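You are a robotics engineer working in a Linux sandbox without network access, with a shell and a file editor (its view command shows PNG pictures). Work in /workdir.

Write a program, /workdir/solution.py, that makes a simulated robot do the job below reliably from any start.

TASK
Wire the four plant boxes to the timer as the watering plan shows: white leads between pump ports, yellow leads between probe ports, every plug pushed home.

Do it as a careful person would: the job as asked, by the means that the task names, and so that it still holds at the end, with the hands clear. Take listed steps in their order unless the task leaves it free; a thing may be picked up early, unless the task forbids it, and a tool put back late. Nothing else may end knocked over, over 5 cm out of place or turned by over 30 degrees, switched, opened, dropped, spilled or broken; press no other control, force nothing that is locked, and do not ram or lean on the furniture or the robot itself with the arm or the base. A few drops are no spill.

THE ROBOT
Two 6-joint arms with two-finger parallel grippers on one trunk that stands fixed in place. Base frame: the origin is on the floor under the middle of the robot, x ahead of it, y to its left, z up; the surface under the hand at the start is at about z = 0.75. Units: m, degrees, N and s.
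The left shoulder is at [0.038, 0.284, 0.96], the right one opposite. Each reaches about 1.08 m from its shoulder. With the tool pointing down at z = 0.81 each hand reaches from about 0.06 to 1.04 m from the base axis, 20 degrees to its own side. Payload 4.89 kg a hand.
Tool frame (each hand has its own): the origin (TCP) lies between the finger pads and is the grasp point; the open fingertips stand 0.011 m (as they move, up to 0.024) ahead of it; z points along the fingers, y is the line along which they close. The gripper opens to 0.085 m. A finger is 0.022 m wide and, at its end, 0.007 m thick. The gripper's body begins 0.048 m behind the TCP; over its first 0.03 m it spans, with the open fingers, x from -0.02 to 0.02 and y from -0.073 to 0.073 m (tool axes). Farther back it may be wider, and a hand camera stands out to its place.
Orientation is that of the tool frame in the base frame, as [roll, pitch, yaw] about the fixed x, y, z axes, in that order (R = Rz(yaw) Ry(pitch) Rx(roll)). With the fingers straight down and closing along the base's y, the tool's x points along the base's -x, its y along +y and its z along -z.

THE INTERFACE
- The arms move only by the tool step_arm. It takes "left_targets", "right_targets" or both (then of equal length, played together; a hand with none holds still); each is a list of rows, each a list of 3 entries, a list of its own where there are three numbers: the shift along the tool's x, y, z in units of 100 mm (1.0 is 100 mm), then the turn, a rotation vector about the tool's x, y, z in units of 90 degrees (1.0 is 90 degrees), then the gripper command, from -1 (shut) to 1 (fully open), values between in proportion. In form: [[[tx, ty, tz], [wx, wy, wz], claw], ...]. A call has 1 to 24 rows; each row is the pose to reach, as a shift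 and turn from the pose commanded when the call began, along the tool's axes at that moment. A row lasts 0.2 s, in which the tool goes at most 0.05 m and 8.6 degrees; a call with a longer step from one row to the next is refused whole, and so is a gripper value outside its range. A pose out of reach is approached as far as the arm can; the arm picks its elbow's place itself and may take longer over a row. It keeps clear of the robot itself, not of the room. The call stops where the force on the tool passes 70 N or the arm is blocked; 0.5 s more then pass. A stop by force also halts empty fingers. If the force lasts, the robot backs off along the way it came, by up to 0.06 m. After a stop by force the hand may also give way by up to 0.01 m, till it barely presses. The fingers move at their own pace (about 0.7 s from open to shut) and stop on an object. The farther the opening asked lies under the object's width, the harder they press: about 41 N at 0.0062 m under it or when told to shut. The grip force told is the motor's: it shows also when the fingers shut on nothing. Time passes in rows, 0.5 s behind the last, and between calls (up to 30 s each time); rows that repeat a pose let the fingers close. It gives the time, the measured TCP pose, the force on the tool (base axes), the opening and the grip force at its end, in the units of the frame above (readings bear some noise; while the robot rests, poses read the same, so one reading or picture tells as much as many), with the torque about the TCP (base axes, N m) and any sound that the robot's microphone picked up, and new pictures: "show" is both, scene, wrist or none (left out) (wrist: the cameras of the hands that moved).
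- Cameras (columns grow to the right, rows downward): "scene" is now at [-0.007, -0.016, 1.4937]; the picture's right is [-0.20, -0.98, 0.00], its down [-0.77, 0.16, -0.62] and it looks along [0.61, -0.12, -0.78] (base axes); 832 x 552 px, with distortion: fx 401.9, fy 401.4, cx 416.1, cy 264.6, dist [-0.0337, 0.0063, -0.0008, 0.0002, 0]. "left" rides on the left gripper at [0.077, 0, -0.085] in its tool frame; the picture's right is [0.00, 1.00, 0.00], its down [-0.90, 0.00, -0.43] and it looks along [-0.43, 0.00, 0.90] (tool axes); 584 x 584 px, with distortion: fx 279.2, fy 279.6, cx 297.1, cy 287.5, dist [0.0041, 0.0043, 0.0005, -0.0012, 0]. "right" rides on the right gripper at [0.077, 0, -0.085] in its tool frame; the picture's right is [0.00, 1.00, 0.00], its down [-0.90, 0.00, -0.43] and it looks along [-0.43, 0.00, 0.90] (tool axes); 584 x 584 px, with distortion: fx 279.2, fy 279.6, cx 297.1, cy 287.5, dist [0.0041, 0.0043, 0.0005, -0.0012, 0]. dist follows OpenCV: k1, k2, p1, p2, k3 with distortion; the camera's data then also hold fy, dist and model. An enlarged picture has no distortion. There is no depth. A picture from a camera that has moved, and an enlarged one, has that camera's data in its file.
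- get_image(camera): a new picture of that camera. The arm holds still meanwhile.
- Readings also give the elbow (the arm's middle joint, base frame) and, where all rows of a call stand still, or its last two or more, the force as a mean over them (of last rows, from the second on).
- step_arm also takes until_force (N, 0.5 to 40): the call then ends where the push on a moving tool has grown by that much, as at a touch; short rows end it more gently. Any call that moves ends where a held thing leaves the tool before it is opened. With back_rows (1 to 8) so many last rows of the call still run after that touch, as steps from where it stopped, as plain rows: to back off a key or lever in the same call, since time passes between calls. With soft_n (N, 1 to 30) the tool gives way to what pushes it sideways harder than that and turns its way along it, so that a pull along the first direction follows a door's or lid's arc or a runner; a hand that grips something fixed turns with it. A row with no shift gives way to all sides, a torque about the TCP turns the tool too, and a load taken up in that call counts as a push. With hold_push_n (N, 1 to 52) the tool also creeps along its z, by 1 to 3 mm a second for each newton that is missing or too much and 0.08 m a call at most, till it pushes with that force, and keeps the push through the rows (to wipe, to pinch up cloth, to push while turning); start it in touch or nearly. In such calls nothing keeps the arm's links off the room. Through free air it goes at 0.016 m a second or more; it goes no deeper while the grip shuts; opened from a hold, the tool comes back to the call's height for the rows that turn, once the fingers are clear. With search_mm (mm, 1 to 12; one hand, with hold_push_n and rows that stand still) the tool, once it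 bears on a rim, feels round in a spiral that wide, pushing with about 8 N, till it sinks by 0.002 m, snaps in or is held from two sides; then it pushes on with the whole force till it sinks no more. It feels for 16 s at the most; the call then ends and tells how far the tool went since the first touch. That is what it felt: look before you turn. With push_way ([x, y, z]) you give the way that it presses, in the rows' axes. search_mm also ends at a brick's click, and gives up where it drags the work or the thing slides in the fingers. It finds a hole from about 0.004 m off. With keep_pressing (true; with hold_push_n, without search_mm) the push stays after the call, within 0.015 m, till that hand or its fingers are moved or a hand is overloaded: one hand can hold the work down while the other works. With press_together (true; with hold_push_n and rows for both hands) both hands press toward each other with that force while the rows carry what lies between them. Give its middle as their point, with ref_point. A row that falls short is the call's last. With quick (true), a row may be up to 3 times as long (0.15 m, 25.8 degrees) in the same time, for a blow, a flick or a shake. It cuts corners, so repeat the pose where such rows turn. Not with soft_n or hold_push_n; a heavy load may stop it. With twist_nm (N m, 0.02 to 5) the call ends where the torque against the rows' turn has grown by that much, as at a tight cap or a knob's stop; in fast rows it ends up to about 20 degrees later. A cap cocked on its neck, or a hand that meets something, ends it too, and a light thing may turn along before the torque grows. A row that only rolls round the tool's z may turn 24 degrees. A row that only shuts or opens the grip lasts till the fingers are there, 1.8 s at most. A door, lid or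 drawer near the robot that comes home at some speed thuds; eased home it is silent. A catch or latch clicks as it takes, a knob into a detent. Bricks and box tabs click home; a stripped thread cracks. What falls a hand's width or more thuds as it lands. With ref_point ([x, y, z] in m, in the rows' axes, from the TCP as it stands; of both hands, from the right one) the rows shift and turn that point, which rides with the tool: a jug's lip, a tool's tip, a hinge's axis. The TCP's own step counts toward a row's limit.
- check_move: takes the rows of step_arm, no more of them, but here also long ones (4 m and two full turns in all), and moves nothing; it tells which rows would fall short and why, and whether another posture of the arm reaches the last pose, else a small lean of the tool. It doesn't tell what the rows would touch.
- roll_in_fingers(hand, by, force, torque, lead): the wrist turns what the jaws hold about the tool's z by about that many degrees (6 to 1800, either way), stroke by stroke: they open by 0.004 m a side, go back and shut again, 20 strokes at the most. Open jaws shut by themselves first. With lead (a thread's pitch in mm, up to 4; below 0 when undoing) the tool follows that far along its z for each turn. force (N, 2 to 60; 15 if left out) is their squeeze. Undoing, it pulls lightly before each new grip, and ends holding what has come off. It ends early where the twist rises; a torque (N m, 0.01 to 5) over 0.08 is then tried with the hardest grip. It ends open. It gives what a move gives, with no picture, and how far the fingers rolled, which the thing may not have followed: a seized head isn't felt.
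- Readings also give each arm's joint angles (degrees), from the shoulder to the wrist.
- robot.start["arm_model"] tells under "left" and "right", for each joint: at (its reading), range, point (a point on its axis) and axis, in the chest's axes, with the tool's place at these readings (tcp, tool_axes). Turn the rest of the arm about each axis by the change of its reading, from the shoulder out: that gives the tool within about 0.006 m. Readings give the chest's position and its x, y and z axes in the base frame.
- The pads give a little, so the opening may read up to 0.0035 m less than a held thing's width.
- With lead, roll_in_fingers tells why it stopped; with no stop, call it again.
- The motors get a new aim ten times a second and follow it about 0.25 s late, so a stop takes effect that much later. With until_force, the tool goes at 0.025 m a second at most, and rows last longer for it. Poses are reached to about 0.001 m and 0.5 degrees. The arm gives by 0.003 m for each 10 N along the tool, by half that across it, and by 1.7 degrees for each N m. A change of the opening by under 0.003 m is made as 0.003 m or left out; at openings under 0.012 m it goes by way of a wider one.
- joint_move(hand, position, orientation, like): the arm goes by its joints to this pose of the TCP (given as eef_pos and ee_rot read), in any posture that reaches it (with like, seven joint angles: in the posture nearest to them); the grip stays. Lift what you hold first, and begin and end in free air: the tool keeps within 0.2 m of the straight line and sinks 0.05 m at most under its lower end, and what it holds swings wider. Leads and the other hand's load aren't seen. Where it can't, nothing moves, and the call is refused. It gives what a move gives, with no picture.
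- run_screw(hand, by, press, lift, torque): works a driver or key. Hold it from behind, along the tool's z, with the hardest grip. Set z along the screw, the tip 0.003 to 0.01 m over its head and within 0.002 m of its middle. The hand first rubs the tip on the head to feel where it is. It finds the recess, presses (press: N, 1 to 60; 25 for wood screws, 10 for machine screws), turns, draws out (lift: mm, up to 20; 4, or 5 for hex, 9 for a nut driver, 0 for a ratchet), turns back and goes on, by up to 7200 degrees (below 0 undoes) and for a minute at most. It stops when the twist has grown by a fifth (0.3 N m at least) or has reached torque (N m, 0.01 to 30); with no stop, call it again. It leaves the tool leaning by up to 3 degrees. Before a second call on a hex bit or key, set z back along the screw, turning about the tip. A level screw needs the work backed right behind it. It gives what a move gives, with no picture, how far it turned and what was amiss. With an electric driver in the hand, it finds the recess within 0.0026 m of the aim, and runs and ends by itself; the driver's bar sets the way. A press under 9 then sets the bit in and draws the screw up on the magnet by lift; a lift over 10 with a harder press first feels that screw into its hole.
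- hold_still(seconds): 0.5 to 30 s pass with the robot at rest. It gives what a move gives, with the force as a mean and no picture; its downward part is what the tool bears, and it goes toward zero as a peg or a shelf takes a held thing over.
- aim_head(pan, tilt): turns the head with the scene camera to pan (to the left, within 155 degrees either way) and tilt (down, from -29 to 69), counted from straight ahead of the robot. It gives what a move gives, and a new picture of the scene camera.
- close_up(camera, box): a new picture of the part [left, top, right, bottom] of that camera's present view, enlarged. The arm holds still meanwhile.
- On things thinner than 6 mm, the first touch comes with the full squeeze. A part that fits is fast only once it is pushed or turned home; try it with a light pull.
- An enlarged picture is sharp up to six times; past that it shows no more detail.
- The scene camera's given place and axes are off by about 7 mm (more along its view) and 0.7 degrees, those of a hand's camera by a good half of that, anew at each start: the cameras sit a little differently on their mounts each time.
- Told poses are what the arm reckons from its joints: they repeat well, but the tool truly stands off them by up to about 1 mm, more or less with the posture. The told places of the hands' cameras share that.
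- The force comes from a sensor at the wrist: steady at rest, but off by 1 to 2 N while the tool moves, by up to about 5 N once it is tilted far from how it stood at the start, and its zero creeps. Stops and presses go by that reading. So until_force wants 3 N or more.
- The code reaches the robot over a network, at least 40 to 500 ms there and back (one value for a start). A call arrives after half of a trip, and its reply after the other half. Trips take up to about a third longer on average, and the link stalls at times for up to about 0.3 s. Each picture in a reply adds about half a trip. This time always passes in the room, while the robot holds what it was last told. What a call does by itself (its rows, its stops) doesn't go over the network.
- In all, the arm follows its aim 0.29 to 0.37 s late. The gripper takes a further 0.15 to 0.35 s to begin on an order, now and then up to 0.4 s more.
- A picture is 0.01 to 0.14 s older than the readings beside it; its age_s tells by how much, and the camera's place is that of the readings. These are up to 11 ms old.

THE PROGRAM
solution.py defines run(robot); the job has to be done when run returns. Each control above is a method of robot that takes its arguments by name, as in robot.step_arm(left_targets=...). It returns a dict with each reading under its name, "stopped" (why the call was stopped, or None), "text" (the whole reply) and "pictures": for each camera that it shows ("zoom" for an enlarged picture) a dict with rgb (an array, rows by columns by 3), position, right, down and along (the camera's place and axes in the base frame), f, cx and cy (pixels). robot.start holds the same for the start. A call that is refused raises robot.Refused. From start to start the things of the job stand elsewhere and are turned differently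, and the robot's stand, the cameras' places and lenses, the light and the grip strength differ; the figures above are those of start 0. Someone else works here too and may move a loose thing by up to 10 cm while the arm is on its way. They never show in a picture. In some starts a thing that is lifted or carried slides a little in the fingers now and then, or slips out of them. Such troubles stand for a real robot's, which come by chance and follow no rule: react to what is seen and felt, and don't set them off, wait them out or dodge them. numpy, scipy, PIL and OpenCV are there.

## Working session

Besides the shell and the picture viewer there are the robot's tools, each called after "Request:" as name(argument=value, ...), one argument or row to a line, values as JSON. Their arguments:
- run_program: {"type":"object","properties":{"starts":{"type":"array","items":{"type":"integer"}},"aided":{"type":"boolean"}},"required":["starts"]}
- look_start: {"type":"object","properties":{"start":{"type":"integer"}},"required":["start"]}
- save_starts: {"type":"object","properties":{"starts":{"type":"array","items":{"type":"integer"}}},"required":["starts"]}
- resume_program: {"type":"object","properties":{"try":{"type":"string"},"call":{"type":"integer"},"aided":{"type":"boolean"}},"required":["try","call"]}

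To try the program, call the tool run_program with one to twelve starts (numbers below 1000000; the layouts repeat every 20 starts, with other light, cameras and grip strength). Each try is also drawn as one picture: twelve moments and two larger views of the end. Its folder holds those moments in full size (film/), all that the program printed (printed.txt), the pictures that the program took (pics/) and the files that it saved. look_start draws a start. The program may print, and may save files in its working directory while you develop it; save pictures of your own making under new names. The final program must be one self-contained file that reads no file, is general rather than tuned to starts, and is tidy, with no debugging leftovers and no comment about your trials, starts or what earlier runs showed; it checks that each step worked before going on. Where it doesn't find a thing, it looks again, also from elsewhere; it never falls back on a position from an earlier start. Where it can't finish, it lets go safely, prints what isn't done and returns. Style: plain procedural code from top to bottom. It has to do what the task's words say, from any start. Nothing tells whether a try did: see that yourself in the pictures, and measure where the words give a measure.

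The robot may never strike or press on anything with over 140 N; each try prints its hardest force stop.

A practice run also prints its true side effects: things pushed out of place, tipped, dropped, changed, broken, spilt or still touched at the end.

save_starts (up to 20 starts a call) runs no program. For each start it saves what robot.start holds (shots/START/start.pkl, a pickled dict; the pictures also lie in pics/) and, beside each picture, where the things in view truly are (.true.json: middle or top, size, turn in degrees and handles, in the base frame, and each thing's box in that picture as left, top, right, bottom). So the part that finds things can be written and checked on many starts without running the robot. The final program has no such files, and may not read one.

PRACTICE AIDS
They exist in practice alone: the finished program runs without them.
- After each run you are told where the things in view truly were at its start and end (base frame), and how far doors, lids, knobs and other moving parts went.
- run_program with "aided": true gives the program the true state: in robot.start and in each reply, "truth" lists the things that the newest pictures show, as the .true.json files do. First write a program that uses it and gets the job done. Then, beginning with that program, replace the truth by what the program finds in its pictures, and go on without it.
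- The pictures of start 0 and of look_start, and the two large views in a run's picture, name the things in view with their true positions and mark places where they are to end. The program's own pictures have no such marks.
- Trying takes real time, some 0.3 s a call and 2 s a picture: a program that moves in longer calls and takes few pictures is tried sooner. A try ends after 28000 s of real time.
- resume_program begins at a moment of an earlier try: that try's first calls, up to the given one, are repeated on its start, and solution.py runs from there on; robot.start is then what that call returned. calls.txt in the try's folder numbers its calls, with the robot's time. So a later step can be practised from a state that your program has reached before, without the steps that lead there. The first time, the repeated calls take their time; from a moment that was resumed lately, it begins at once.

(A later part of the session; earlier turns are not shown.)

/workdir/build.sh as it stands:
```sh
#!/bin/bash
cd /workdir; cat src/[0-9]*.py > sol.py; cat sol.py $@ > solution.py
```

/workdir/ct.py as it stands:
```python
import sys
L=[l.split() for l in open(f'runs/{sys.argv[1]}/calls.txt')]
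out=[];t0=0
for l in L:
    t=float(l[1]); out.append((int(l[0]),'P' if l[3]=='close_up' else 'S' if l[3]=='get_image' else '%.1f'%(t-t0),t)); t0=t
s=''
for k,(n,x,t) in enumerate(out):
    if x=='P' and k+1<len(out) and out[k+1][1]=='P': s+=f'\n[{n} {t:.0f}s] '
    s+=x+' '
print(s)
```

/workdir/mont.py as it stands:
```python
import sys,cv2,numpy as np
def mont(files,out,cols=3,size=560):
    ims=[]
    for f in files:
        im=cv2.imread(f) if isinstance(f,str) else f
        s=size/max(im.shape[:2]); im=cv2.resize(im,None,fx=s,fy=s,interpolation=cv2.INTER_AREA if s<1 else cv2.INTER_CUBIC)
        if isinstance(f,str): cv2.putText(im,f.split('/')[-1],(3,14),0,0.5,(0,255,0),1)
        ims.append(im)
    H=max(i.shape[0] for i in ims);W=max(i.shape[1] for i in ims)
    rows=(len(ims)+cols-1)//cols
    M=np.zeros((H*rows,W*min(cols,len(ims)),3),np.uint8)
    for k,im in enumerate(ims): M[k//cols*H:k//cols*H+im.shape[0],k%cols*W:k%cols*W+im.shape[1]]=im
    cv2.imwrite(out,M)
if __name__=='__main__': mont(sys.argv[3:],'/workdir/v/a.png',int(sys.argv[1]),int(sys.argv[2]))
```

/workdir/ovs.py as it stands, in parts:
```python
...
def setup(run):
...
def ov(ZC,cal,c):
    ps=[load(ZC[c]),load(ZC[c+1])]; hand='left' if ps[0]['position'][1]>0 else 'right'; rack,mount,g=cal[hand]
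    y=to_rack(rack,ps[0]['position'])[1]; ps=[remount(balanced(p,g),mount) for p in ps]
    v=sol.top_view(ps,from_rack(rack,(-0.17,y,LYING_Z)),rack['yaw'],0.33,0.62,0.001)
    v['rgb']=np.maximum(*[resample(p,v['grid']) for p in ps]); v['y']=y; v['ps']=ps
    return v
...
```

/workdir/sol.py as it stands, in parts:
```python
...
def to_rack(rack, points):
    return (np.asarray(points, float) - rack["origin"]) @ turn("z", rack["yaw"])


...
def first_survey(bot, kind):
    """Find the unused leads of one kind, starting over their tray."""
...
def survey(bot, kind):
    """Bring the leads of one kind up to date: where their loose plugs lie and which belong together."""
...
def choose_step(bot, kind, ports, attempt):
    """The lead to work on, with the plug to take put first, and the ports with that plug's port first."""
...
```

```bash
cd /workdir && cat src/40_leads.py && cat ovs.py && cat ts.py
```

```text
# ---------------------------------------------------------------- seeing the leads
# A plug is (x, y, z, yaw, tilt): the middle of its body and the way its pin points.

def lead_likeness(rgb, cell):
    """How much each cell of a top view looks like white lead, yellow lead or a tray's rim."""
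    hue, saturation, _ = cv2.split(cv2.cvtColor(cv2.GaussianBlur(rgb.astype(np.float32), (0, 0), 0.8),
                                                cv2.COLOR_RGB2HSV))
    red, green, blue = cv2.split(rgb.astype(np.float32))
    window = np.ones((int(0.03 / cell) | 1,) * 2, np.uint8)
    ground = cv2.morphologyEx(np.where(rgb.any(axis=2), green, 255), cv2.MORPH_OPEN, window)
    white = np.maximum(green - ground, 0) * np.clip((0.38 - saturation) / 0.12, 0, 1)
    # The trays' wooden rims are redder than a yellow lead, or paler.
    is_yellow = np.clip((hue - 36 - 22 * np.maximum(0.67 - saturation, 0)) / 4, 0, 1)
    yellow = np.maximum(green - blue, 0) * is_yellow * (hue < 70) * np.clip((saturation - 0.15) / 0.15, 0, 1)
    maps = {"rim": ((hue > 20) & (is_yellow < 0.25) & (saturation > 0.38) & (red > 70)).astype(np.float32)}
    for kind, strength in (("pump", white), ("probe", yellow)):
        strong = strength[strength >= 0.6 * np.percentile(strength, 99.7)]
        maps[kind] = np.minimum(strength / max(np.median(strong), 55.0), 1.1).astype(np.float32)
    return maps


def top_view(pictures, centre, yaw, length, width, cell):
    """Pictures taken from one place, redrawn as one that looks straight down on a level patch."""
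    position, down, right = pictures[0]["position"], -heading(yaw), -heading(yaw + 90)
    rows, columns = np.arange(-length / 2, length / 2, cell), np.arange(-width / 2, width / 2, cell)
    grid = plane_grid(centre, down, rows, right, columns)
    view = {"position": position, "right": right, "down": down, "along": -UP, "grid": grid, "cell": cell,
            "f": (position[2] - centre[2]) / cell,
            "cx": (position - grid[0, 0]) @ right / cell, "cy": (position - grid[0, 0]) @ down / cell}
    inset = np.zeros(grid.shape[:2], np.float32)
    for picture in pictures:
        rgb = resample(picture, grid)
        depth = cv2.distanceTransform(rgb.any(axis=2).astype(np.uint8), cv2.DIST_L2, 3)
        for name, likeness in lead_likeness(rgb, cell).items():
            view[name] = np.where(depth > inset, likeness, view.get(name, np.float32(0)))
        inset = np.maximum(inset, depth)
    view["seen"] = inset > 0
    return view


def unveiled(view, kind):
    """The view with leads of that kind filled in where a cord of the other kind lies across them."""
    def disc(width):
        return cv2.getStructuringElement(cv2.MORPH_ELLIPSE, (int(width / view["cell"]) | 1,) * 2)

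    veil = cv2.dilate(view[OTHER[kind]], disc(0.003)) > 0.5
    bridged = cv2.morphologyEx(view[kind], cv2.MORPH_CLOSE, disc(0.013))
    return dict(view, **{kind: np.where(veil, bridged, view[kind])})


def likeness_at(view, name, points):
    pixels = project(view, points)
    return ndimage.map_coordinates(view[name], [pixels[..., 1], pixels[..., 0]], order=1)


def plug_axis(plugs):
    yaw, tilt = np.radians(plugs[..., 3]), np.radians(plugs[..., 4])
    return np.stack([np.cos(yaw) * np.cos(tilt), np.sin(yaw) * np.cos(tilt), np.sin(tilt)], axis=-1)


def on_plugs(view, kind, plugs, marks):
    """Likeness at marks on each plug, given along it, across it and round its rim as the view sees it."""
    axis, sight = plug_axis(plugs), plugs[:, :3] - view["position"]
    across = np.cross(axis, sight)
    across /= np.linalg.norm(across, axis=1, keepdims=True)
    bulge = np.cross(axis, across) * np.where((axis * sight).sum(axis=1) < 0, -1.0, 1.0)[:, None]
    return likeness_at(view, kind, plugs[:, None, :3] + marks @ np.stack([axis, across, bulge], axis=1))


def plug_outline():
    """Marks on a plug's outline (sides, neck, front, shoulders) and the way outward at each."""
    marks = []
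    for side in (-1, 1):
        marks += [(along, 6 * side, 0, 0, side, 0) for along in (-10, -6, -2, 2, 6, 10)]
        marks += [(along, (5.7 + 0.12 * along) * side, 0, 0, side, 0) for along in (-18, -20, -22)]
        for end, offsets in ((1, (3.4, 3.9, 4.4, 4.9)), (-1, (4.8, 5.1, 5.4))):
            for offset in offsets:
                rise = np.sqrt(36 - offset ** 2) * end
                marks.append((12.3 * end, offset * side, rise, end, offset * side / 12, rise / 12))
    marks = np.array(marks, float)
    return marks[:, :3] / 1000, marks[:, 3:]


def outline_match(view, kind, plugs, margin):
    """Mean contrast across the outline of each plug."""
    marks, outward = plug_outline()
    inside = on_plugs(view, kind, plugs, marks - margin * outward)
    outside = on_plugs(view, kind, plugs, marks + margin * outward)
    return np.clip(inside - outside, -0.2, 1.0).mean(axis=1)


def fill_match(view, kind, plugs):
    """How well the least lead-like parts of each plug's body, neck and cord end are covered."""
    marks = [(along, across, 0) for along in (-10, -3, 3, 10) for across in (-3.7, 0, 3.7)]
    marks += [(along, across, 0) for along in (-15, -19) for across in (-1.8, 1.8)]
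    marks += [(along, 0, 0) for along in (-22, -25, -28, -31)]
    return np.sort(on_plugs(view, kind, plugs, np.array(marks) / 1000), axis=1)[:, :4].mean(axis=1)


def fit_plug(views, kind, plug, steps, margins):
    """The plug moved by multiples of the steps till its outline fits the views best, and that fit."""
    moves = (np.indices((3,) * len(steps)).reshape(len(steps), -1).T - 1) @ np.array(steps)
    for margin in margins:
        for scale in (margin / 0.001, margin / 0.003):
            for _ in range(8):
                tries = plug + scale * moves
                match = np.mean([outline_match(view, kind, tries, margin) for view in views], axis=0)
                if match.max() <= match[len(moves) // 2]:
                    break
                plug = tries[match.argmax()]
    return plug, match.max()


def plug_in_space(views, kind, plug):
    """A plug's place, yaw and tilt from views taken on either side of it."""
    views = [dict(view, **{kind: cv2.GaussianBlur(np.minimum(view[kind] / 0.7, 1), (0, 0), 0.0005 / view["cell"])})
             for view in views]
    sight = plug[:3] - views[0]["position"]
    guesses = plug + np.outer(np.arange(-0.008, 0.04, 0.001), np.r_[sight / sight[2], 0, 0])
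    plug = guesses[sum(outline_match(view, kind, guesses, 0.0015) for view in views).argmax()]
    for margins in ([0.0015, 0.0007], [0.0007, 0.0002]):
        seen = np.array([fit_plug([view], kind, plug, LEVEL_STEPS, margins)[0] for view in views])
        sights = seen[:, :3] - [view["position"] for view in views]
        sights /= np.linalg.norm(sights, axis=1, keepdims=True)
        flatten = np.eye(3) - sights[:, :, None] * sights[:, None, :]
        middle = np.linalg.pinv(flatten.sum(axis=0)) @ np.einsum("kij,kj->i", flatten, seen[:, :3])
        axis = np.linalg.svd(np.cross(sights, plug_axis(seen)))[2][-1]
        axis *= np.sign(axis @ plug_axis(plug))
        plug = np.r_[middle, np.degrees([np.arctan2(axis[1], axis[0]), np.arcsin(axis[2])])]
    return plug, min(outline_match(view, kind, plug[None], 0.0015)[0] for view in views)


def clutter_beside(views, point, yaw, shift, width):
    """The area (mm2) of cord and rim under open fingers, shifted that far left of a thing of that width."""
    across = np.arange(-width / 2 - 0.012, width / 2 + 0.0121, 0.001) + shift
    grid = plane_grid(point, heading(yaw), np.arange(-0.012, 0.0121, 0.001),
                      heading(yaw + 90), across[abs(across) > width / 2 + 0.002])
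    return np.mean([(np.max([likeness_at(view, name, grid) for name in KINDS + ("rim",)], axis=0) > 0.55).sum()
                    for view in views])


def plug_gap(a, b):
    """The least distance between the centre lines of two plugs' bodies, seen from above."""
    along = np.linspace(-0.016, 0.012, 8)[:, None]
    offsets = (a[:3] + along * plug_axis(a))[:, None] - (b[:3] + along * plug_axis(b))
    return np.linalg.norm(offsets[..., :2], axis=2).min()


def best_apart(found):
    """The (plug, quality) items, best first, without those that overlap a better one."""
    kept = []
    for plug, quality in sorted(found, key=lambda item: -item[1]):
        if all(plug_gap(plug, other) > 0.008 for other, _ in kept):
            kept.append((plug, quality))
    return kept


def find_plugs(view, kind):
    """The plugs that lie in a top view as (plug, quality), best first."""
    thickness = cv2.distanceTransform((view[kind] > 0.4).astype(np.uint8), cv2.DIST_L2, 5) * view["cell"]
    stride = int(round(0.002 / view["cell"]))
    centres = view["grid"][::stride, ::stride][thickness[::stride, ::stride] > 0.004]
    yaws = np.arange(-180.0, 180.0, 6.0)
    plugs = np.c_[np.repeat(centres, len(yaws), axis=0), np.tile(yaws, len(centres)),
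                  np.zeros(len(centres) * len(yaws))]
    for mark in ((-0.02, 0, 0), (0.009, 0.003, 0), (0.009, -0.003, 0), (-0.027, 0, 0)):
        plugs = plugs[on_plugs(view, kind, plugs, np.array([mark]))[:, 0] > 0.3]
    quality = outline_match(view, kind, plugs, 0.002) * np.minimum(fill_match(view, kind, plugs) / 0.6, 1)
    found = []
    while len(found) < 16 and quality.max(initial=0) > 0.25:
        rough = plugs[quality.argmax()]
        quality[(np.linalg.norm(plugs[:, :2] - rough[:2], axis=1) < 0.012)
                & (abs(wrap(plugs[:, 3] - rough[3])) < 45)] = 0
        plug, match = fit_plug([view], kind, rough, LEVEL_STEPS, [0.0015])
        found.append((plug, match * min(fill_match(view, kind, plug[None])[0] / 0.6, 1)))
    return best_apart([(plug, quality) for plug, quality in found if quality > 0.25])


def follow_cord(view, kind, plug, others, length):
    """Trace a plug's cord. Gives its likeliest course, and for each other plug the cost of ending there."""
    step, bends = 0.005, np.radians([-30, -20, -12, -5, 0, 5, 12, 20, 30])
    paths = (plug[:3] + PLUG_TAIL * plug_axis(plug))[None, None]
    angles, costs = np.radians([plug[3] + 180.0]), np.zeros(1)
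    endings = np.full(len(others), np.inf)
    for count in range(1, int(length / step) + 1):
        parents = np.repeat(np.arange(len(angles)), len(bends))
        bend = np.tile(bends, len(angles))
        angles = angles[parents] + bend
        ahead = np.c_[np.cos(angles), np.sin(angles), 0 * angles]
        points = paths[parents, -1] + step * ahead
        points[:, 2] = np.maximum(points[:, 2] - 0.0015, view["grid"][0, 0, 2] - 0.004)
        beside = np.cross(ahead, UP)[:, None] * np.array([-0.0032, -0.001, 0.001, 0.0032])[:, None]
        cover = np.minimum(likeness_at(view, kind, points[:, None] + beside), 0.8)
        costs = (costs[parents] + 4 * (0.8 - cover[:, 1:3].mean(axis=1)) ** 2
                 + 0.25 * cover[:, ::3].mean(axis=1) + 1.5 * bend ** 2)
        misfit = ((count * step - CORD_LENGTH) / 0.02) ** 2
        for k, other in enumerate(others if misfit < 12 else []):
            miss = np.linalg.norm((points - other[:3] - PLUG_TAIL * plug_axis(other))[:, :2], axis=1)
            arrives = (miss < 0.005) & (ahead @ plug_axis(other) > 0.85)
            endings[k] = min(endings[k], costs[arrives].min(initial=np.inf) + misfit)
        order = np.argsort(costs)
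        places = np.c_[points[order, :2] / 0.002, angles[order] / 0.25].round() @ [1e7, 1e3, 1]
        keep = order[np.sort(np.unique(places, return_index=True)[1])[:150]]
        paths = np.concatenate([paths[parents[keep]], points[keep, None]], axis=1)
        angles, costs = angles[keep], costs[keep]
    return paths[0], endings

# ovs.py run c1 c2 ... : rectified overviews
from tk import *
from mont import mont
import pickle,os
def setup(run):
    R='runs/'+run; d=R+'/pics'; s=int(run.split('start')[1]); Z=pics(d)
    C=[int(l.split()[0]) for l in open(R+'/calls.txt') if 'close_up' in l]; f=f'keep/cal_{run}.pkl'
    if not os.path.exists(f):
        cal={}
        for h,hand in enumerate(HANDS):
            rack,mount,S,N,miss=calib_hand([load(x) for x in Z[1+h:11:2]],{'origin':rack_truth(s),'yaw':0.0,'boxes':list(BOX_HUES)},hand)
            cal[hand]=(rack,mount,colour_gains([timer_top(remount(p,mount),rack) for p,_,_ in S]))
        pickle.dump(cal,open(f,'wb'))
    return dict(zip(C,Z)),pickle.load(open(f,'rb'))
def ov(ZC,cal,c):
    ps=[load(ZC[c]),load(ZC[c+1])]; hand='left' if ps[0]['position'][1]>0 else 'right'; rack,mount,g=cal[hand]
    y=to_rack(rack,ps[0]['position'])[1]; ps=[remount(balanced(p,g),mount) for p in ps]
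    v=sol.top_view(ps,from_rack(rack,(-0.17,y,LYING_Z)),rack['yaw'],0.33,0.62,0.001)
    v['rgb']=np.maximum(*[resample(p,v['grid']) for p in ps]); v['y']=y; v['ps']=ps
    return v
if __name__=='__main__':
    ZC,cal=setup(sys.argv[1]); ims=[]
    for c in map(int,sys.argv[2:]):
        v=ov(ZC,cal,c); im=v['rgb'][:,:,::-1].copy(); cv2.putText(im,f"c{c} y={v['y']:.2f}",(3,14),0,0.5,(0,255,0),1); ims.append(im)
    mont(ims,'v/a.png',2,860)
from ovs import *
import copy,sol_old,time,re
def dbg(m):
    src=open(m.__file__).read(); src=src[src.index('def survey('):src.index('def free_spot')]
    src=src.rstrip()+'''
    bot['dbg']=([round(float(cords[best[a],best[b]]),1) for a,b in ends],[round(float(costs[orders[:,ends[k][0]]!=best[ends[k][0]]].min(initial=99+costs.min())-costs.min()),1) for k in half_done],half_done)
'''
    exec(src,m.__dict__)
dbg(sol)
def key(bot,kind): return sorted((str(l['port']),sorted(tuple((p[:2]*1000).round().astype(int).tolist()) for p in l['plugs'])) for l in bot['leads'][kind])
def one(run):
    ZC,cal=setup(run); out=[run]
    log=open(f'runs/{run}/printed.txt').read()
    SV=[(int(a),b) for a,b in re.findall(r'c(\d+)  survey (\w+)',log)]; ST=sorted(glob.glob(f'runs/{run}/state_*.pkl'))
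    for c,kind in SV:
        f=[x for x in ST if int(x[-7:-4])<c][-1]; st=pickle.load(open(f,'rb'))
        if not st['leads'].get(kind): continue
        cs=[]; k=c-1
        while k in ZC and k+1 in ZC: cs.insert(0,k); k-=3
        V=[ov(ZC,cal,k) for k in cs]; res=[]
        for m in (sol_old,sol):
            bot=copy.deepcopy(st); it=iter(V+V[-1:]*4); m.overview=lambda *a:next(it)
            for l in bot['leads'][kind]: l.setdefault('handled',False)
            t=time.time(); m.survey(bot,kind); t=time.time()-t; res.append(key(bot,kind))
        d=bot['dbg']
        if len(d[0])>1 and (d[2] or max(d[0])>5 or res[0]!=res[1]): out.append(f"c{c}{kind[1]} {[d[0][k] for k in d[2]]} rest{max([x for k,x in enumerate(d[0]) if k not in d[2]],default=0)} m{d[1]} {'DIFF' if res[0]!=res[1] else ''}|")
    return ' '.join(out)
if __name__=='__main__':
    from multiprocessing import Pool
    for l in Pool(2).imap(one,[x[5:] for x in sys.argv[1:]]): print(l,flush=True)
```

```bash
cd /workdir && cat src/60_motion.py src/80_handle.py; ls runs/034_start111 keep/034_start111 | head -40
```

```text
# ---------------------------------------------------------------- moving
# A pose is (x, y, z, yaw, pitch, roll), with the angles as tool_axes takes them.

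def arm_base(bot, hand):
    start = bot["robot"].start
    return np.array(start["chest position"]) + start["arm_model"][hand]["point"][0]


def stretch(bot, hand, point):
    return np.linalg.norm((point[:3] - arm_base(bot, hand))[:2])


def arm_heading(bot, hand, point):
    dx, dy = (point[:3] - arm_base(bot, hand))[:2]
    return np.degrees(np.arctan2(dy, dx) + SIDE[hand] * np.arcsin(WRIST_OFFSET / np.hypot(dx, dy)))


def wrist_yaw(bot, hand, point, yaw):
    """The yaw, give or take full turns, that the wrist can take up at that point."""
    middle = arm_heading(bot, hand, point)
    return middle + np.clip(wrap(yaw - middle), -WRIST_TURN, WRIST_TURN)


def measured(bot, hand):
    position = np.array(bot["reply"][hand + "_eef_pos"], float)
    axes = turn("xyz", bot["reply"][hand + "_ee_rot"]) @ np.diag([-1.0, 1.0, -1.0])
    yaw, roll, pitch = Rotation.from_matrix(axes).as_euler("ZXY", degrees=True)
    middle = arm_heading(bot, hand, position)
    return np.r_[position, middle + wrap(yaw - middle), -pitch, roll]


def split_path(start, waypoints):
    """Poses through the waypoints, no farther apart than one row may go."""
    poses = []
    for end in waypoints:
        angle = abs(end[3] - start[3]) + np.linalg.norm(end[4:] - start[4:])
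        count = max(1, int(np.ceil(max(np.linalg.norm(end[:3] - start[:3]) / 0.045, angle / 8.4))))
        poses += [start + (end - start) * k / count for k in range(1, count + 1)]
        start = end
    return poses


def as_row(start, pose, gap):
    axes = tool_axes(*start[3:])
    shift = axes.T @ (pose[:3] - start[:3]) / 0.1
    twist = Rotation.from_matrix(axes.T @ tool_axes(*pose[3:])).as_rotvec(degrees=True) / 90
    return [shift.tolist(), twist.tolist(), 2 * gap / FULL_GAP - 1]


def move(bot, paths, **options):
    """Lead each named hand through its waypoints. True if all of them got there."""
    poses = {hand: split_path(bot["aim"][hand], path) for hand, path in paths.items()}
    count = max(len(path) for path in poses.values())
    for first in range(0, count, 24):
        part = {hand: [path[min(k, len(path) - 1)] for k in range(first, min(first + 24, count))]
                for hand, path in poses.items()}
        rows = {hand + "_targets": [as_row(bot["aim"][hand], pose, bot["gap"][hand]) for pose in path]
                for hand, path in part.items()}
        reply = bot["reply"] = bot["robot"].step_arm(**rows, **options)
        bot["sounds"] += " " + str(reply.get("heard", ""))
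        errors = {hand: measured(bot, hand) - path[-1] for hand, path in part.items()}
        fell_short = "hold_push_n" not in options and any(
            np.linalg.norm(error[:3]) > 0.012 or abs(wrap(error[3:])).max() > 6 for error in errors.values())
        for hand, error in errors.items():
            if reply["stopped"] or fell_short or "hold_push_n" in options:
                trust = 1.0
            elif "until_force" in options:
                trust = 0.0
            else:
                trust = 0.5 if np.linalg.norm(error[:3]) < 0.002 else 1.0
            bot["aim"][hand] = part[hand][-1] + trust * error
        if reply["stopped"] or fell_short:
            return False
    return True


def creep(bot, hand, waypoints, force=TUG):
    """Go slowly, and stop where the hand meets something or a cord tugs at it. True if it got there."""
    return move(bot, {hand: waypoints}, until_force=force)


def feel_down(bot, hand, pose, above, below):
    """Creep to just above a pose, then feel downward very gently. True if the hand has met something."""
    heights = np.linspace(above, -below, int((above + below) / 0.0015) + 2)
    return not creep(bot, hand, [shifted(pose, height * UP) for height in heights], 4)


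def rack_pose(rack, point, yaw=0.0, pitch=0.0):
    return np.r_[from_rack(rack, point), rack["yaw"] + yaw, pitch, 0.0]


def park_pose(bot, hand):
    middle = bot["rack"][hand]["origin"][1] if bot["rack"] else 0.0
    return np.array([0.45, middle + 0.5 * SIDE[hand], DESK_Z + 0.25, 0.0, 0.0, 0.0])


def shifted(pose, shift):
    return np.r_[pose[:3] + shift, pose[3:]]


def raised(pose, height):
    return shifted(pose, max(height - pose[2], 0.0) * UP)


def park(bot):
    return move(bot, {hand: [raised(bot["aim"][hand], CLEAR_Z), park_pose(bot, hand)] for hand in HANDS})


def travel(bot, hand, waypoints):
    """Take an empty hand over the rack's height to its waypoints while the other one makes room."""
    paths = {hand: [raised(bot["aim"][hand], CLEAR_Z)] + waypoints}
    other = OTHER[hand]
    if np.linalg.norm((bot["aim"][other] - park_pose(bot, other))[:3]) > 0.02:
        paths[other] = [raised(bot["aim"][other], CLEAR_Z), park_pose(bot, other)]
    if move(bot, paths):
        return True
    move(bot, {other: [raised(bot["aim"][other], CLEAR_Z), park_pose(bot, other)]})
    return move(bot, {hand: [raised(bot["aim"][hand], CLEAR_Z)] + waypoints})


def set_grip(bot, hand, gap):
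    """Open or shut the fingers where the hand stands; gives the opening that they came to."""
    bot["gap"][hand] = gap
    move(bot, {hand: [bot["aim"][hand]]})
    return finger_gap(bot, hand)


def withdraw(bot, hand, target):
    """Take an empty hand from among the cords to target, shedding a cord that has caught on a finger."""
    above = raised(bot["aim"][hand], CLEAR_Z)
    for lean in (35, 45, 45):
        if creep(bot, hand, [above, target]):
            return True
        slack = raised(np.r_[0.7 * bot["aim"][hand][:3] + 0.3 * above[:3], above[3], 0, 0], CLEAR_Z + 0.02)
        creep(bot, hand, [slack], 2 * TUG)
        set_grip(bot, hand, FULL_GAP)
        for roll in (lean, -lean, 0):
            creep(bot, hand, [np.r_[bot["aim"][hand][:5], roll]], 2 * TUG)
        set_grip(bot, hand, OPEN_GAP)
    return False


def finger_gap(bot, hand):
    return bot["reply"][hand + "_finger_gap"]


def head_picture(bot):
    picture = bot["robot"].get_image(camera="scene")["pictures"]["scene"]
    bot["gains"]["scene"] = colour_gains(picture["rgb"])
    return balanced(picture, bot["gains"]["scene"])


def close_up(bot, camera, box):
    reply = bot["robot"].close_up(camera=camera, box=[int(edge) for edge in box])
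    return balanced(reply["pictures"]["zoom"], bot["gains"].get(camera, np.ones(3)))


def picture_of(bot, hand, point, size):
    """A close-up of what lies within that size round a point, from where the hand stands."""
    pose, first = measured(bot, hand), bot["robot"].start
    in_tool = tool_axes(*pose[3:]).T @ (point - pose[:3])
    as_at_start = first[hand + "_eef_pos"] + turn("xyz", first[hand + "_ee_rot"]) @ in_tool
    camera = remount(first["pictures"][hand], bot["mount"][hand])
    half = np.clip(0.55 * size * camera["f"] / ((as_at_start - camera["position"]) @ camera["along"]), 50, 280)
    middle = np.clip(project(camera, as_at_start), half, np.array(camera["rgb"].shape[1::-1]) - half)
    return remount(close_up(bot, hand, np.r_[middle - half, middle + half]), bot["mount"][hand])


def view_of(bot, hand, plug, size, cell):
    return top_view([picture_of(bot, hand, plug[:3], size)], plug[:3], plug[3], size, size, cell)


# ---------------------------------------------------------------- handling a plug
# While a hand holds a plug, offset is the middle of the plug's body in the tool's frame.

def pose_holding(point, angles, offset):
    """The pose that brings what lies at offset in the tool's frame to that point."""
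    return np.r_[point - tool_axes(*angles) @ offset, angles]


def grasp_pose(bot, hand, plug):
    return pose_holding(plug[:3], (wrist_yaw(bot, hand, plug, plug[3]), np.clip(plug[4], -25, 25), 0.0), IN_FINGERS)


def near_rack(bot, point, yaw):
    """Whether the gripper, down at the desk over that point, would touch the rack or its plugs."""
    rack = bot["rack"]["left"]
    x, y, _ = to_rack(rack, point)
    sideways = abs(np.sin(np.radians(yaw - rack["yaw"])))
    if any(abs(y - port) < 0.026 for port in bot["seated"]) and x > -0.05 - 0.01 * sideways:
        return True
    return abs(y) < 0.31 and x > -0.022 - 0.035 * sideways


def locate_plug(bot, hand, kind, plug):
    """Measure a plug from both sides and from close by. Gives it and the side views, or None if it's gone."""
    over = raised(grasp_pose(bot, hand, plug), CLEAR_Z)
    across = heading(plug[3] + 90) * np.copysign(1, (bot["aim"][hand] - over)[:3] @ heading(plug[3] + 90))
    views = []
    for way in (across, -across):
        places = [over[:3] + aside * way for aside in (0.08, 0.06, 0.04)]
        place = next((place for place in places if stretch(bot, hand, place) < REACH), over[:3])
        if not travel(bot, hand, [np.r_[place, wrist_yaw(bot, hand, place, over[3]), over[4:]]]):
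            return None
        views.append(view_of(bot, hand, plug, 0.12, 0.0004))
    known = np.array([other[:2] for lead in bot["leads"][kind] for other in lead["plugs"]])
    close = [found for found, _ in find_plugs(views[0], kind) if abs(wrap(found[3] - plug[3])) < 30
             and np.linalg.norm(found[:2] - plug[:2]) < min(0.025, *np.linalg.norm(found[:2] - known, axis=1) + 0.001)]
    if not close:
        return None
    plug, match = plug_in_space(views, kind, close[0])
    pose = grasp_pose(bot, hand, plug)
    if match < 0.3 or not move(bot, {hand: [raised(pose, CARRY_Z)]}):
        return None
    creep(bot, hand, [shifted(pose, 0.035 * UP)])
    plug, match = plug_in_space(views + [view_of(bot, hand, plug, 0.08, 0.0003)], kind, plug)
    return (plug, views) if match > 0.3 else None


def take_plug(bot, hand, plug, views):
    """Grip the plug under the hand, first rolling it clear of what lies beside it. Gives its offset or None."""
    pose = grasp_pose(bot, hand, plug)
    _, left, forward = tool_axes(*pose[3:]).T
    roll = min(np.arange(-0.012, 0.0121, 0.002), key=lambda shift: 2000 * abs(shift)
               + clutter_beside(views, pose[:3] + IN_FINGERS[2] * forward, plug[3], shift, 2 * PLUG_RADIUS))
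    beside = shifted(pose, np.clip(roll, -0.002, 0.002) * left)
    heights = (0.018, 0.012, 0.009, 0.006) + ((0.003, 0.0) if abs(roll) < 0.003 else ())
    met = not creep(bot, hand, [shifted(beside, -height * forward) for height in heights], 5)
    if abs(roll) > 0.003:
        pose = shifted(pose, roll * left)
        lift = -((pose - measured(bot, hand))[:3] @ forward + 0.001 * met) * forward
        beyond = shifted(pose, lift + np.copysign(0.002, roll) * left)
        down = [shifted(pose, part * lift) for part in (1, 1, 0.5, 0)]
        creep(bot, hand, [shifted(beside, lift), beyond, beyond] + down)
    for _ in range(2):
        here = measured(bot, hand)
        overlap = FINGERTIP - (plug[:3] - here[:3]) @ forward
        if overlap < 0.0005:
            return None
        if abs(set_grip(bot, hand, 0.0) - 2 * PLUG_RADIUS) < 0.0013:
            here = measured(bot, hand)
            return tool_axes(*here[3:]).T @ (plug[:3] - here[:3]) * [1, 0, 1]
        set_grip(bot, hand, OPEN_GAP)
        if overlap < 0.0025:
            return None
        move(bot, {hand: [shifted(here, (0.0015 - overlap) * forward)]})
    return None


def holds_plug(bot, hand):
    return abs(finger_gap(bot, hand) - 2 * PLUG_RADIUS) < 0.002


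def lift_lead(bot, hand, mate, spot):
    """Raise the held plug till its mate hangs free, and take that over the spot. True if nothing tugged."""
    rack, start = bot["rack"][hand], bot["aim"][hand]
    x, y, _ = to_rack(rack, (start[:3] + mate[:3]) / 2)
    middle = from_rack(rack, (np.clip(x, OPEN_X, -0.14), y, 0.0))
    middle += (arm_base(bot, hand) - middle) * max(1 - LIFT_REACH / stretch(bot, hand, middle), 0.0)
    path = [raised(start, CARRY_Z), raised(np.r_[middle, wrist_yaw(bot, hand, middle, start[3]), 0, 0], LIFT_Z - 0.14)]
    for point in (middle, spot):
        yaw = arm_heading(bot, hand, point)
        path.append(raised(np.r_[point + 0.025 * heading(yaw), yaw, 30, 0], LIFT_Z))
    return creep(bot, hand, path)


def carry_to_port(bot, hand, offset, y):
    """Bring the held plug over the other cords and in front of the port at y, keeping its cord off the rack."""
    rack, start = bot["rack"][hand], bot["aim"][hand]
    x_from, y_from, _ = to_rack(rack, start[:3])
    end = raised(pose_holding(from_rack(rack, (-0.105, y, 0.0)), (rack["yaw"], 0, 0), offset), CARRY_Z)
    bow = np.r_[from_rack(rack, (min(x_from, -0.15) / 2 - 0.075, 0.3 * y_from + 0.7 * y, 0.0)),
                0.4 * start[3] + 0.6 * end[3], 0, 0]
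    return creep(bot, hand, [raised(start, CARRY_Z), raised(bow, CARRY_Z), end]) and holds_plug(bot, hand)


def hold_rack(bot, hand, beside):
    """Press the rack down on the desk, a hand's width beside that point. True if the hand bears on it."""
    rack = bot["rack"][hand]
    y = to_rack(rack, beside)[1]
    place = min((place for place in HOLD_Y if (place - y) * SIDE[hand] > 0.133), key=lambda place: abs(place - y))
    angles = (rack["yaw"] - 30 * SIDE[hand], 20, 0)
    pose = pose_holding(from_rack(rack, (0.017, place, TOP_OVER_PORT)), angles, np.array([0.011, 0, FINGERTIP]))
    bot["gap"][hand] = 0.0
    if not move(bot, {hand: [raised(pose, CLEAR_Z)]}) or not feel_down(bot, hand, pose, 0.004, 0.006):
        return False
    return move(bot, {hand: [bot["aim"][hand]] * 4}, hold_push_n=HOLD_FORCE, keep_pressing=True,
                push_way=(-UP @ tool_axes(*angles)).tolist())


def release_rack(bot, hand):
    move(bot, {hand: [raised(bot["aim"][hand], CLEAR_Z + 0.03)]})
    bot["gap"][hand] = OPEN_GAP


def press(bot, hand, kind, offset, force, **options):
    """Press the held plug toward the rack; gives how far it stays short of home."""
    tip = (offset - [PLUG_FRONT + PIN_LENGTH[kind], 0, 0]).tolist()
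    pose, inward = bot["aim"][hand], heading(bot["rack"][hand]["yaw"])
    if "search_mm" not in options:
        # A plug that is loaded sideways binds in its port, so the hand gives way.
        felt = np.clip(bot["reply"][hand + "_ft_force"], -8, 8)
        pose = shifted(pose, 0.0002 * (felt - felt @ inward * inward))
    move(bot, {hand: [pose] * 5}, hold_push_n=force, push_way=[-1, 0, 0], ref_point=tip, **options)
    here = measured(bot, hand)
    return -PLUG_FRONT - to_rack(bot["rack"][hand], here[:3] + tool_axes(*here[3:]) @ offset)[0]


def end_press(bot, hand, kind, offset, force):
    """Ease off. A plug snaps just short of home, so after a snap it is first pressed on a little harder."""
    if "snap" in bot["sounds"]:
        press(bot, hand, kind, offset, min(force + 3, 52))
    return press(bot, hand, kind, offset, 2)


def grip_neck(bot, hand, offset):
    """Grip a plug whose pin is in a port anew, behind its shoulder, where it can't slide. Gives its offset."""
    for back in (0.023, 0.007):
        set_grip(bot, hand, 2 * PLUG_RADIUS + 0.004)
        move(bot, {hand: [shifted(bot["aim"][hand], -back * heading(bot["rack"][hand]["yaw"]))]})
        offset = offset - [back, 0, 0]
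        if set_grip(bot, hand, 0.0) < 2 * PLUG_RADIUS - 0.002:
            break
    return offset


def press_held(bot, hand, kind, offset):
    """Press harder and harder till the plug snaps, while the other hand holds the rack; then ease off."""
    other = OTHER[hand]
    held = hold_rack(bot, other, measured(bot, hand)[:3])
    for force in (25, 25, 32, 32, 39, 39, 46, 52) if held else (22,):
        if force > 25 and holds_plug(bot, hand):
            press(bot, hand, kind, offset, 2)
            offset = grip_neck(bot, hand, offset)
        if press(bot, hand, kind, offset, force) < -0.012 or "snap" in bot["sounds"]:
            break
    short = end_press(bot, hand, kind, offset, force)
    release_rack(bot, other)
    return short


def push_home(bot, hand, kind, offset, y):
    """Feel the held plug into the port at y and press till it snaps. True if the port holds it."""
    rack = bot["rack"][hand]
    inward = heading(rack["yaw"])
    home = pose_holding(seated_plug(rack, y)[:3], (rack["yaw"], 0, 0), offset)
    ready = shifted(home, -(PIN_LENGTH[kind] + 0.005) * inward)
    bot["sounds"], bot["doubt"], entered = "", True, False
    if creep(bot, hand, [shifted(ready, 0.044 * UP - 0.004 * inward), ready], 2 * TUG) and holds_plug(bot, hand):
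        # The rack stands loose and gives way most easily at its ends, so a harder push needs the other hand.
        force = 25 - 48 * abs(y)
        short = press(bot, hand, kind, offset, force, search_mm=5)
        entered = holds_plug(bot, hand) and (abs(short) < 0.006 or "sank" in str(bot["reply"]["stopped"]))
        if "snap" in bot["sounds"]:
            short = end_press(bot, hand, kind, offset, force)
        elif entered:
            short = press_held(bot, hand, kind, offset)
        if "snap" in bot["sounds"]:
            bot["doubt"] = abs(short) > 0.005
            return True
    came_out = creep(bot, hand, [shifted(measured(bot, hand), -(PIN_LENGTH[kind] + 0.015) * inward)], 2 * TUG)
    return entered and not came_out


def let_go(bot, hand):
    for _ in range(2):
        if set_grip(bot, hand, OPEN_GAP) > OPEN_GAP - 0.004:
            break


def lay_down(bot, hand, offset, spot, tether):
    """Lay the held plug on that spot, or as near as its cord allows, with the cord toward tether. Gives the plug."""
    away = spot - tether[:3]
    yaw = wrist_yaw(bot, hand, spot, np.clip(np.degrees(np.arctan2(away[1], away[0])), -100, 100))
    pose = pose_holding(spot, (yaw, 0, 0), offset)
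    creep(bot, hand, [raised(bot["aim"][hand], CARRY_Z), raised(pose, CARRY_Z)])
    feel_down(bot, hand, shifted(bot["aim"][hand], (pose[2] - bot["aim"][hand][2]) * UP), 0.01, 0.007)
    here = measured(bot, hand)
    return np.r_[here[:3] + tool_axes(*here[3:]) @ offset, here[3], 0.0]


def take_by_cord(bot, hand, kind, plug):
    """Grip the cord close behind a plug that can't be gripped where it lies. Gives the plug's offset or None."""
    view = unveiled(overview(bot, to_rack(bot["rack"][hand], plug[:3])[1], -0.12), kind)
    view["foreign"] = cv2.dilate(view[OTHER[kind]], np.ones((19, 19)))
    course = follow_cord(view, kind, plug, [], 0.13)[0]
    crossed = likeness_at(view, "foreign", course)
    best_cost, best = np.inf, None
    for k in range(1, len(course) - 8):
        way = course[k - 1] - course[k + 1]
        yaw = wrist_yaw(bot, hand, course[k], np.degrees(np.arctan2(way[1], way[0])))
        cost = clutter_beside([view], course[k], yaw, 0.0, 0.006) + 150 * crossed[k] + 10 * k
        if cost < best_cost and likeness_at(view, kind, course[k - 1:k + 2]).min() > 0.4 \
                and not near_rack(bot, course[k], yaw) and stretch(bot, hand, course[k]) < REACH:
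            best_cost, best = cost, (course[k], (yaw, 0, 0))
    if best is None:
        return None
    pose = pose_holding(*best, FINGERTIP * UP)
    bot["gap"][hand] = 0.014
    travel(bot, hand, [raised(pose, CLEAR_Z)])
    feel_down(bot, hand, pose, 0.01, 0.008)
    move(bot, {hand: [shifted(bot["aim"][hand], -0.001 * UP)]})
    if 0.001 < set_grip(bot, hand, 0.0) < 0.009:
        return np.array([-np.linalg.norm(best[0] - plug[:3]), 0.0, FINGERTIP])
    return None


def grip_at_port(bot, hand, y, gap):
    """Shut the hand on the plug that stands off the port at y by gap. True if it holds it."""
    rack = bot["rack"][hand]
    pose = shifted(grasp_pose(bot, hand, seated_plug(rack, y)), -gap * heading(rack["yaw"]))
    bot["sounds"] = ""
    if travel(bot, hand, [raised(pose, CLEAR_Z)]) and creep(bot, hand, [pose], 5):
        set_grip(bot, hand, 0.0)
    return holds_plug(bot, hand)


def unplug(bot, hand, y):
    """Pull the plug out of the port at y, while the other hand holds the rack. Gives its offset or None."""
    other, outward = OTHER[hand], -heading(bot["rack"][hand]["yaw"])
    if grip_at_port(bot, hand, y, 0.0) and hold_rack(bot, other, bot["aim"][hand][:3]):
        move(bot, {hand: [shifted(bot["aim"][hand], 0.003 * k * outward) for k in range(1, 11)]})
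    release_rack(bot, other)
    move(bot, {other: [park_pose(bot, other)]})
    if "pop" not in bot["sounds"]:
        return None
    bot["seated"].discard(y)
    return IN_FINGERS
keep/034_start111:
calls.txt
film
film.png
pics
printed.txt
solution.py

runs/034_start111:
calls.txt
film
film.png
pics
printed.txt
solution.py
```

```bash
cd /workdir && ./build.sh && cat > _x.py <<'E'
from ovs import *
import time
ZC,cal=setup('034_start111')
print([c for c in sorted(ZC) if c+1 in ZC][:30])
E
python3 _x.py; python3 ct.py 034_start111 | head -30; awk 'length>120' sol.py | wc -l
```

```text
[5, 8, 11, 14, 17, 20, 23, 50, 74, 77, 99, 102, 120, 123, 147, 150, 172, 175, 189, 192, 212, 215, 218, 235, 238, 262, 265, 284, 287, 306]
3.1 S P 3.0 
[5 7s] P P 2.4 
[8 9s] P P 2.6 
[11 12s] P P 2.7 
[14 15s] P P 2.8 
[17 18s] P P 3.2 
[20 22s] P P 4.7 
[23 26s] P P 3.4 P 1.8 P 1.2 2.6 P 2.1 2.7 1.3 24.9 5.5 19.6 5.3 6.0 3.3 3.2 1.5 1.8 1.7 1.7 2.0 1.5 8.7 3.9 
[50 133s] P P 3.7 P 2.0 P 1.1 2.8 P 2.8 1.3 10.6 5.3 10.8 3.5 3.4 1.6 1.7 1.7 1.7 1.1 2.2 8.7 4.3 
[74 204s] P P 2.3 
[77 206s] P P 3.4 P 2.0 P 1.1 2.6 P 2.1 2.4 1.3 23.3 7.0 19.7 5.4 5.5 1.8 1.7 1.1 8.7 1.5 
[99 297s] P P 2.3 
[102 300s] P P 3.4 P 1.8 P 2.1 3.5 P 2.1 2.3 1.3 21.4 1.5 6.1 1.1 29.5 3.4 
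[120 380s] P P 2.0 
[123 382s] P P 4.9 P 2.6 P 2.1 2.8 P 2.5 1.3 8.5 5.5 10.6 4.4 3.4 1.5 1.7 1.7 1.7 2.0 1.8 8.7 4.2 
[147 454s] P P 4.5 
[150 459s] P P 4.3 P 1.8 P 1.2 2.5 P 2.1 2.7 1.3 18.0 17.6 20.6 5.3 5.1 1.8 1.7 1.3 8.7 3.7 
[172 559s] P P 3.5 
[175 563s] P P 3.6 P 1.8 P 1.2 2.5 P 2.1 2.4 0.9 19.1 3.4 
[189 600s] P P 4.4 
[192 605s] P P 3.7 P 1.7 P 1.2 2.5 P 2.2 2.4 0.9 19.1 1.2 S 3.3 P 3.6 P 2.9 
[212 650s] P P 4.3 
[215 655s] P P 2.3 
[218 658s] P P 3.6 5.6 0.9 1.3 7.1 4.7 1.3 19.1 1.2 S 3.3 P 3.2 P 2.9 
[235 712s] P P 3.4 
[238 716s] P P 3.9 P 2.0 P 1.1 2.6 P 2.5 1.3 7.5 5.3 4.2 4.6 3.4 1.5 1.7 1.7 1.7 1.3 1.7 8.7 4.3 
[262 777s] P P 2.2 
[265 780s] P P 4.1 P 1.8 P 1.2 2.5 P 2.6 1.3 9.3 5.5 5.8 1.7 1.7 1.3 8.7 1.8 
[284 829s] P P 2.9 
[287 832s] P P 5.0 P 1.8 P 1.2 2.8 P 2.9 1.3 9.7 5.5 10.3 1.7 1.7 1.4 8.7 3.6 
0
```

```bash
cd /workdir && cat > _x.py <<'E'
from ovs import *
import time
ZC,cal=setup('034_start111')
rack=cal['left'][0]
bot={'rack':{'left':rack,'right':cal['right'][0]},'seated':set(),'leads':{}}
def feed(cs):
    V=[ov(ZC,cal,c) for c in cs]; it=iter(V+V[-1:]*5); sol.overview=lambda *a:next(it)
def show():
    for l in bot['leads']['pump']: print('  ',l['port'],[ (to_rack(rack,p[:3])[:2]*1000).round().tolist()+[round(p[3])] for p in l['plugs']],l['sure'])
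feed([23]); t=time.time(); sol.first_survey(bot,'pump'); print('c23',time.time()-t); show()
bot['seated']={-0.168+0.016,0.105}
feed([74]); t=time.time(); sol.first_survey(bot,'pump'); print('c74',time.time()-t); show()
import copy
for port in (0.045,-0.243+0.016):
  b=copy.deepcopy(bot)
  ports=(-0.243+0.016,0.045)
  lead,order=sol.choose_step(b,'pump',ports,0); print(order)
  lead.update(plugs=lead['plugs'][1:],port=order[0],handled=True); b['seated'].add(order[0])
  bot=b
  feed([99,102]); t=time.time(); sol.survey(bot,'pump'); print('c99',time.time()-t); show()
  break
E
python3 _x.py; python3 ovs.py 034_start111 74 99
```

```text
c23 1.7811951637268066
   None [[-252.0, 179.0, -95], [-214.0, 178.0, -94]] [True, True]
   None [[-110.0, 173.0, -91], [-148.0, 174.0, -94]] [True, True]
c74 0.4766690731048584
   None [[-252.0, 178.0, -92], [-213.0, 176.0, -93]] [True, True]
   None [[-110.0, 172.0, -93], [-148.0, 173.0, -92]] [True, True]
   None [[-152.0, 373.0, 88], [-190.0, 375.0, 88]] [True, True]
[0.045, -0.22699999999999998]
c99 0.48106837272644043
   None [[-252.0, 178.0, -92], [-213.0, 177.0, -93]] [True, True]
   0.045 [[-87.0, 370.0, 88]] [True]
   None [[-153.0, 373.0, 88], [-191.0, 375.0, 88]] [True, True]
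```

View /workdir/v/a.png

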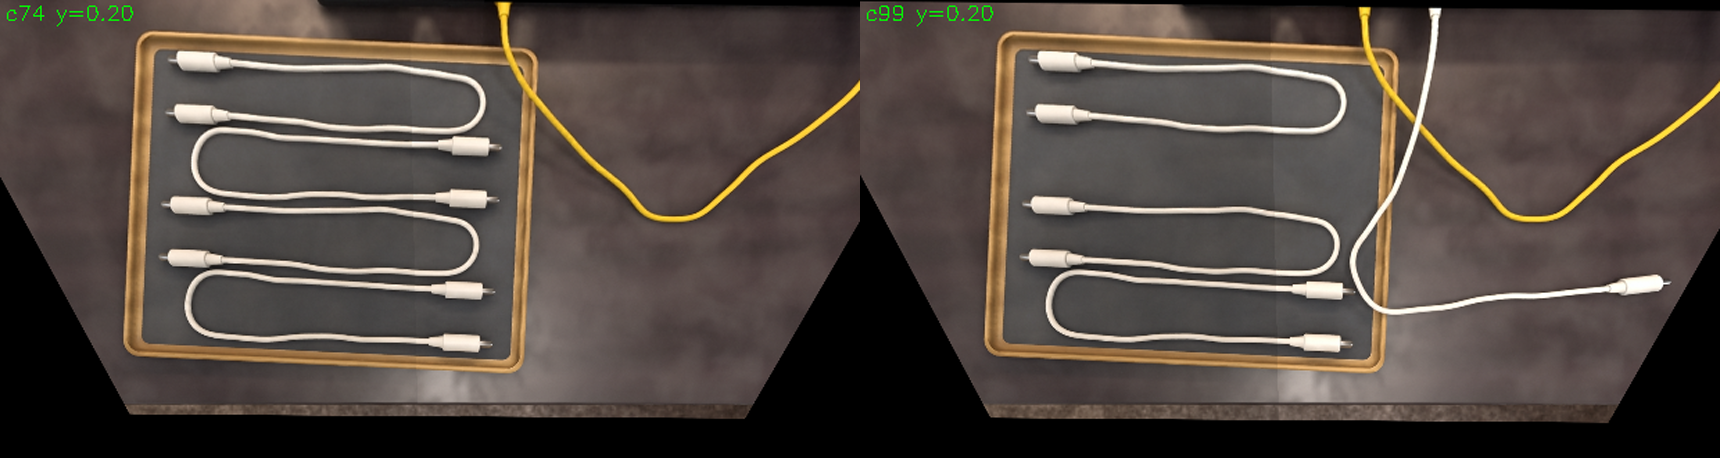

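```bash
cd /workdir && sed -i "s/^bot\['seated'\]={-0.168+0.016,0.105}/bot['seated']={0.168-0.016,-0.105}/; /^feed(\[23\])/d" _x.py && python3 _x.py; cat >> _x.py <<'E'
# nothing found
sol.sight_plugs=lambda *a:[]
sol.survey(bot,'pump'); show()
E
python3 _x.py | tail -4
```

```text
c74 0.7198588848114014
   None [[-252.0, 178.0, -92], [-213.0, 176.0, -93]] [True, True]
   None [[-110.0, 172.0, -93], [-148.0, 173.0, -92]] [True, True]
   None [[-152.0, 373.0, 88], [-190.0, 375.0, 88]] [True, True]
   None [[-48.0, 368.0, 88], [-87.0, 370.0, 88]] [True, True]
[0.045, -0.22699999999999998]
c99 0.667255163192749
   None [[-252.0, 178.0, -92], [-213.0, 177.0, -93]] [True, True]
   0.045 [[-210.0, -51.0, -85]] [True]
   None [[-153.0, 373.0, 88], [-191.0, 375.0, 88]] [True, True]
   None [[-48.0, 368.0, 87], [-87.0, 370.0, 88]] [True, True]
   None [[-252.0, 178.0, -92], [-213.0, 177.0, -93]] [False, False]
   0.045 [[-210.0, -51.0, -85]] [False]
   None [[-153.0, 373.0, 88], [-191.0, 375.0, 88]] [False, False]
   None [[-48.0, 368.0, 87], [-87.0, 370.0, 88]] [False, False]
```

```bash
cd /workdir && ./build.sh dev.py
```

```text
(no output)
```

Request:
run_program(
  starts=[111,112],
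  aided=true,
)

```text
start 111: the program ran to its end; ended at 1188 s after 389 calls; force stops 0; side effects: none; picture: runs/035_start111/film.png
truly, at the start (base frame, m): white pump lead middle [0.542, 0.353, 0.758]; white pump plug middle [0.517, 0.238, 0.761], turned 177.0 degrees; white pump plug middle [0.555, 0.237, 0.761], turned 177.0 degrees; white pump lead middle [0.592, 0.316, 0.758]; white pump plug middle [0.578, 0.433, 0.761], turned -3.0 degrees; white pump plug middle [0.616, 0.431, 0.761], turned -3.0 degrees; white pump lead middle [0.646, 0.349, 0.758]; white pump plug middle [0.621, 0.234, 0.761], turned 177.0 degrees; white pump plug middle [0.659, 0.232, 0.761], turned 177.0 degrees; white pump lead middle [0.696, 0.311, 0.758]; white pump plug middle [0.682, 0.428, 0.761], turned -3.0 degrees; white pump plug middle [0.72, 0.427, 0.761], turned -3.0 degrees; yellow probe lead middle [0.544, -0.238, 0.758]; yellow probe plug middle [0.525, -0.119, 0.761], turned 0.0 degrees; yellow probe plug middle [0.563, -0.119, 0.761], turned 0.0 degrees; yellow probe lead middle [0.596, -0.203, 0.758]
truly, at the end (base frame, m): white pump lead middle [0.696, -0.033, 0.777]; white pump plug middle [0.757, 0.104, 0.786], turned -89.0 degrees; white pump plug middle [0.757, -0.167, 0.786], turned -91.0 degrees; white pump lead middle [0.665, 0.226, 0.775]; white pump plug middle [0.757, 0.135, 0.786], turned -91.0 degrees; white pump plug middle [0.757, 0.318, 0.786], turned -89.0 degrees; white pump lead middle [0.664, 0.037, 0.767]; white pump plug middle [0.757, -0.092, 0.786], turned -92.0 degrees; white pump plug middle [0.757, 0.164, 0.786], turned -88.0 degrees; white pump lead middle [0.695, 0.181, 0.775]; white pump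 plug middle [0.757, 0.074, 0.787], turned -89.0 degrees; white pump plug middle [0.757, 0.244, 0.786], turned -91.0 degrees; yellow probe lead middle [0.691, 0.15, 0.775]; yellow probe plug middle [0.759, 0.015, 0.786], turned -90.0 degrees; yellow probe plug middle [0.759, 0.286, 0.786], turned -89.0 degrees; yellow probe lead middle [0.666, -0.106, 0.776]

start 112: the program ran to its end; ended at 1338 s after 409 calls; force stops 0; side effects: none; picture: runs/035_start112/film.png
truly, at the start (base frame, m): white pump lead middle [0.594, 0.207, 0.758]; white pump plug middle [0.575, 0.091, 0.761], turned 180.0 degrees; white pump plug middle [0.613, 0.091, 0.761], turned 180.0 degrees; white pump lead middle [0.646, 0.172, 0.758]; white pump plug middle [0.627, 0.288, 0.761], turned 0.0 degrees; white pump plug middle [0.665, 0.288, 0.761], turned 0.0 degrees; white pump lead middle [0.698, 0.207, 0.758]; white pump plug middle [0.679, 0.091, 0.761], turned 180.0 degrees; white pump plug middle [0.717, 0.091, 0.761], turned 180.0 degrees; white pump lead middle [0.75, 0.172, 0.758]; white pump plug middle [0.731, 0.288, 0.761], turned 0.0 degrees; white pump plug middle [0.769, 0.288, 0.761], turned 0.0 degrees; yellow probe lead middle [0.59, -0.393, 0.758]; yellow probe plug middle [0.562, -0.276, 0.761], turned 4.0 degrees; yellow probe plug middle [0.6, -0.274, 0.761], turned 4.0 degrees; yellow probe lead middle [0.639, -0.354, 0.758]
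truly, at the end (base frame, m): white pump lead middle [0.736, -0.181, 0.775]; white pump plug middle [0.807, -0.046, 0.785], turned -88.0 degrees; white pump plug middle [0.807, -0.317, 0.786], turned -92.0 degrees; white pump lead middle [0.713, 0.077, 0.778]; white pump plug middle [0.807, -0.015, 0.786], turned -91.0 degrees; white pump plug middle [0.807, 0.168, 0.786], turned -89.0 degrees; white pump lead middle [0.714, -0.112, 0.766]; white pump plug middle [0.807, -0.242, 0.786], turned -92.0 degrees; white pump plug middle [0.807, 0.014, 0.786], turned -88.0 degrees; white pump lead middle [0.724, 0.026, 0.782]; white pump plug middle [0.807, -0.075, 0.786], turned 93.0 degrees; white pump plug middle [0.807, 0.093, 0.786], turned -89.0 degrees; yellow probe lead middle [0.736, 0.0, 0.774]; yellow probe plug middle [0.809, -0.135, 0.786], turned -91.0 degrees; yellow probe plug middle [0.809, 0.136, 0.786], turned -89.0 degrees; yellow probe lead middle [0.716, -0.256, 0.775]
```

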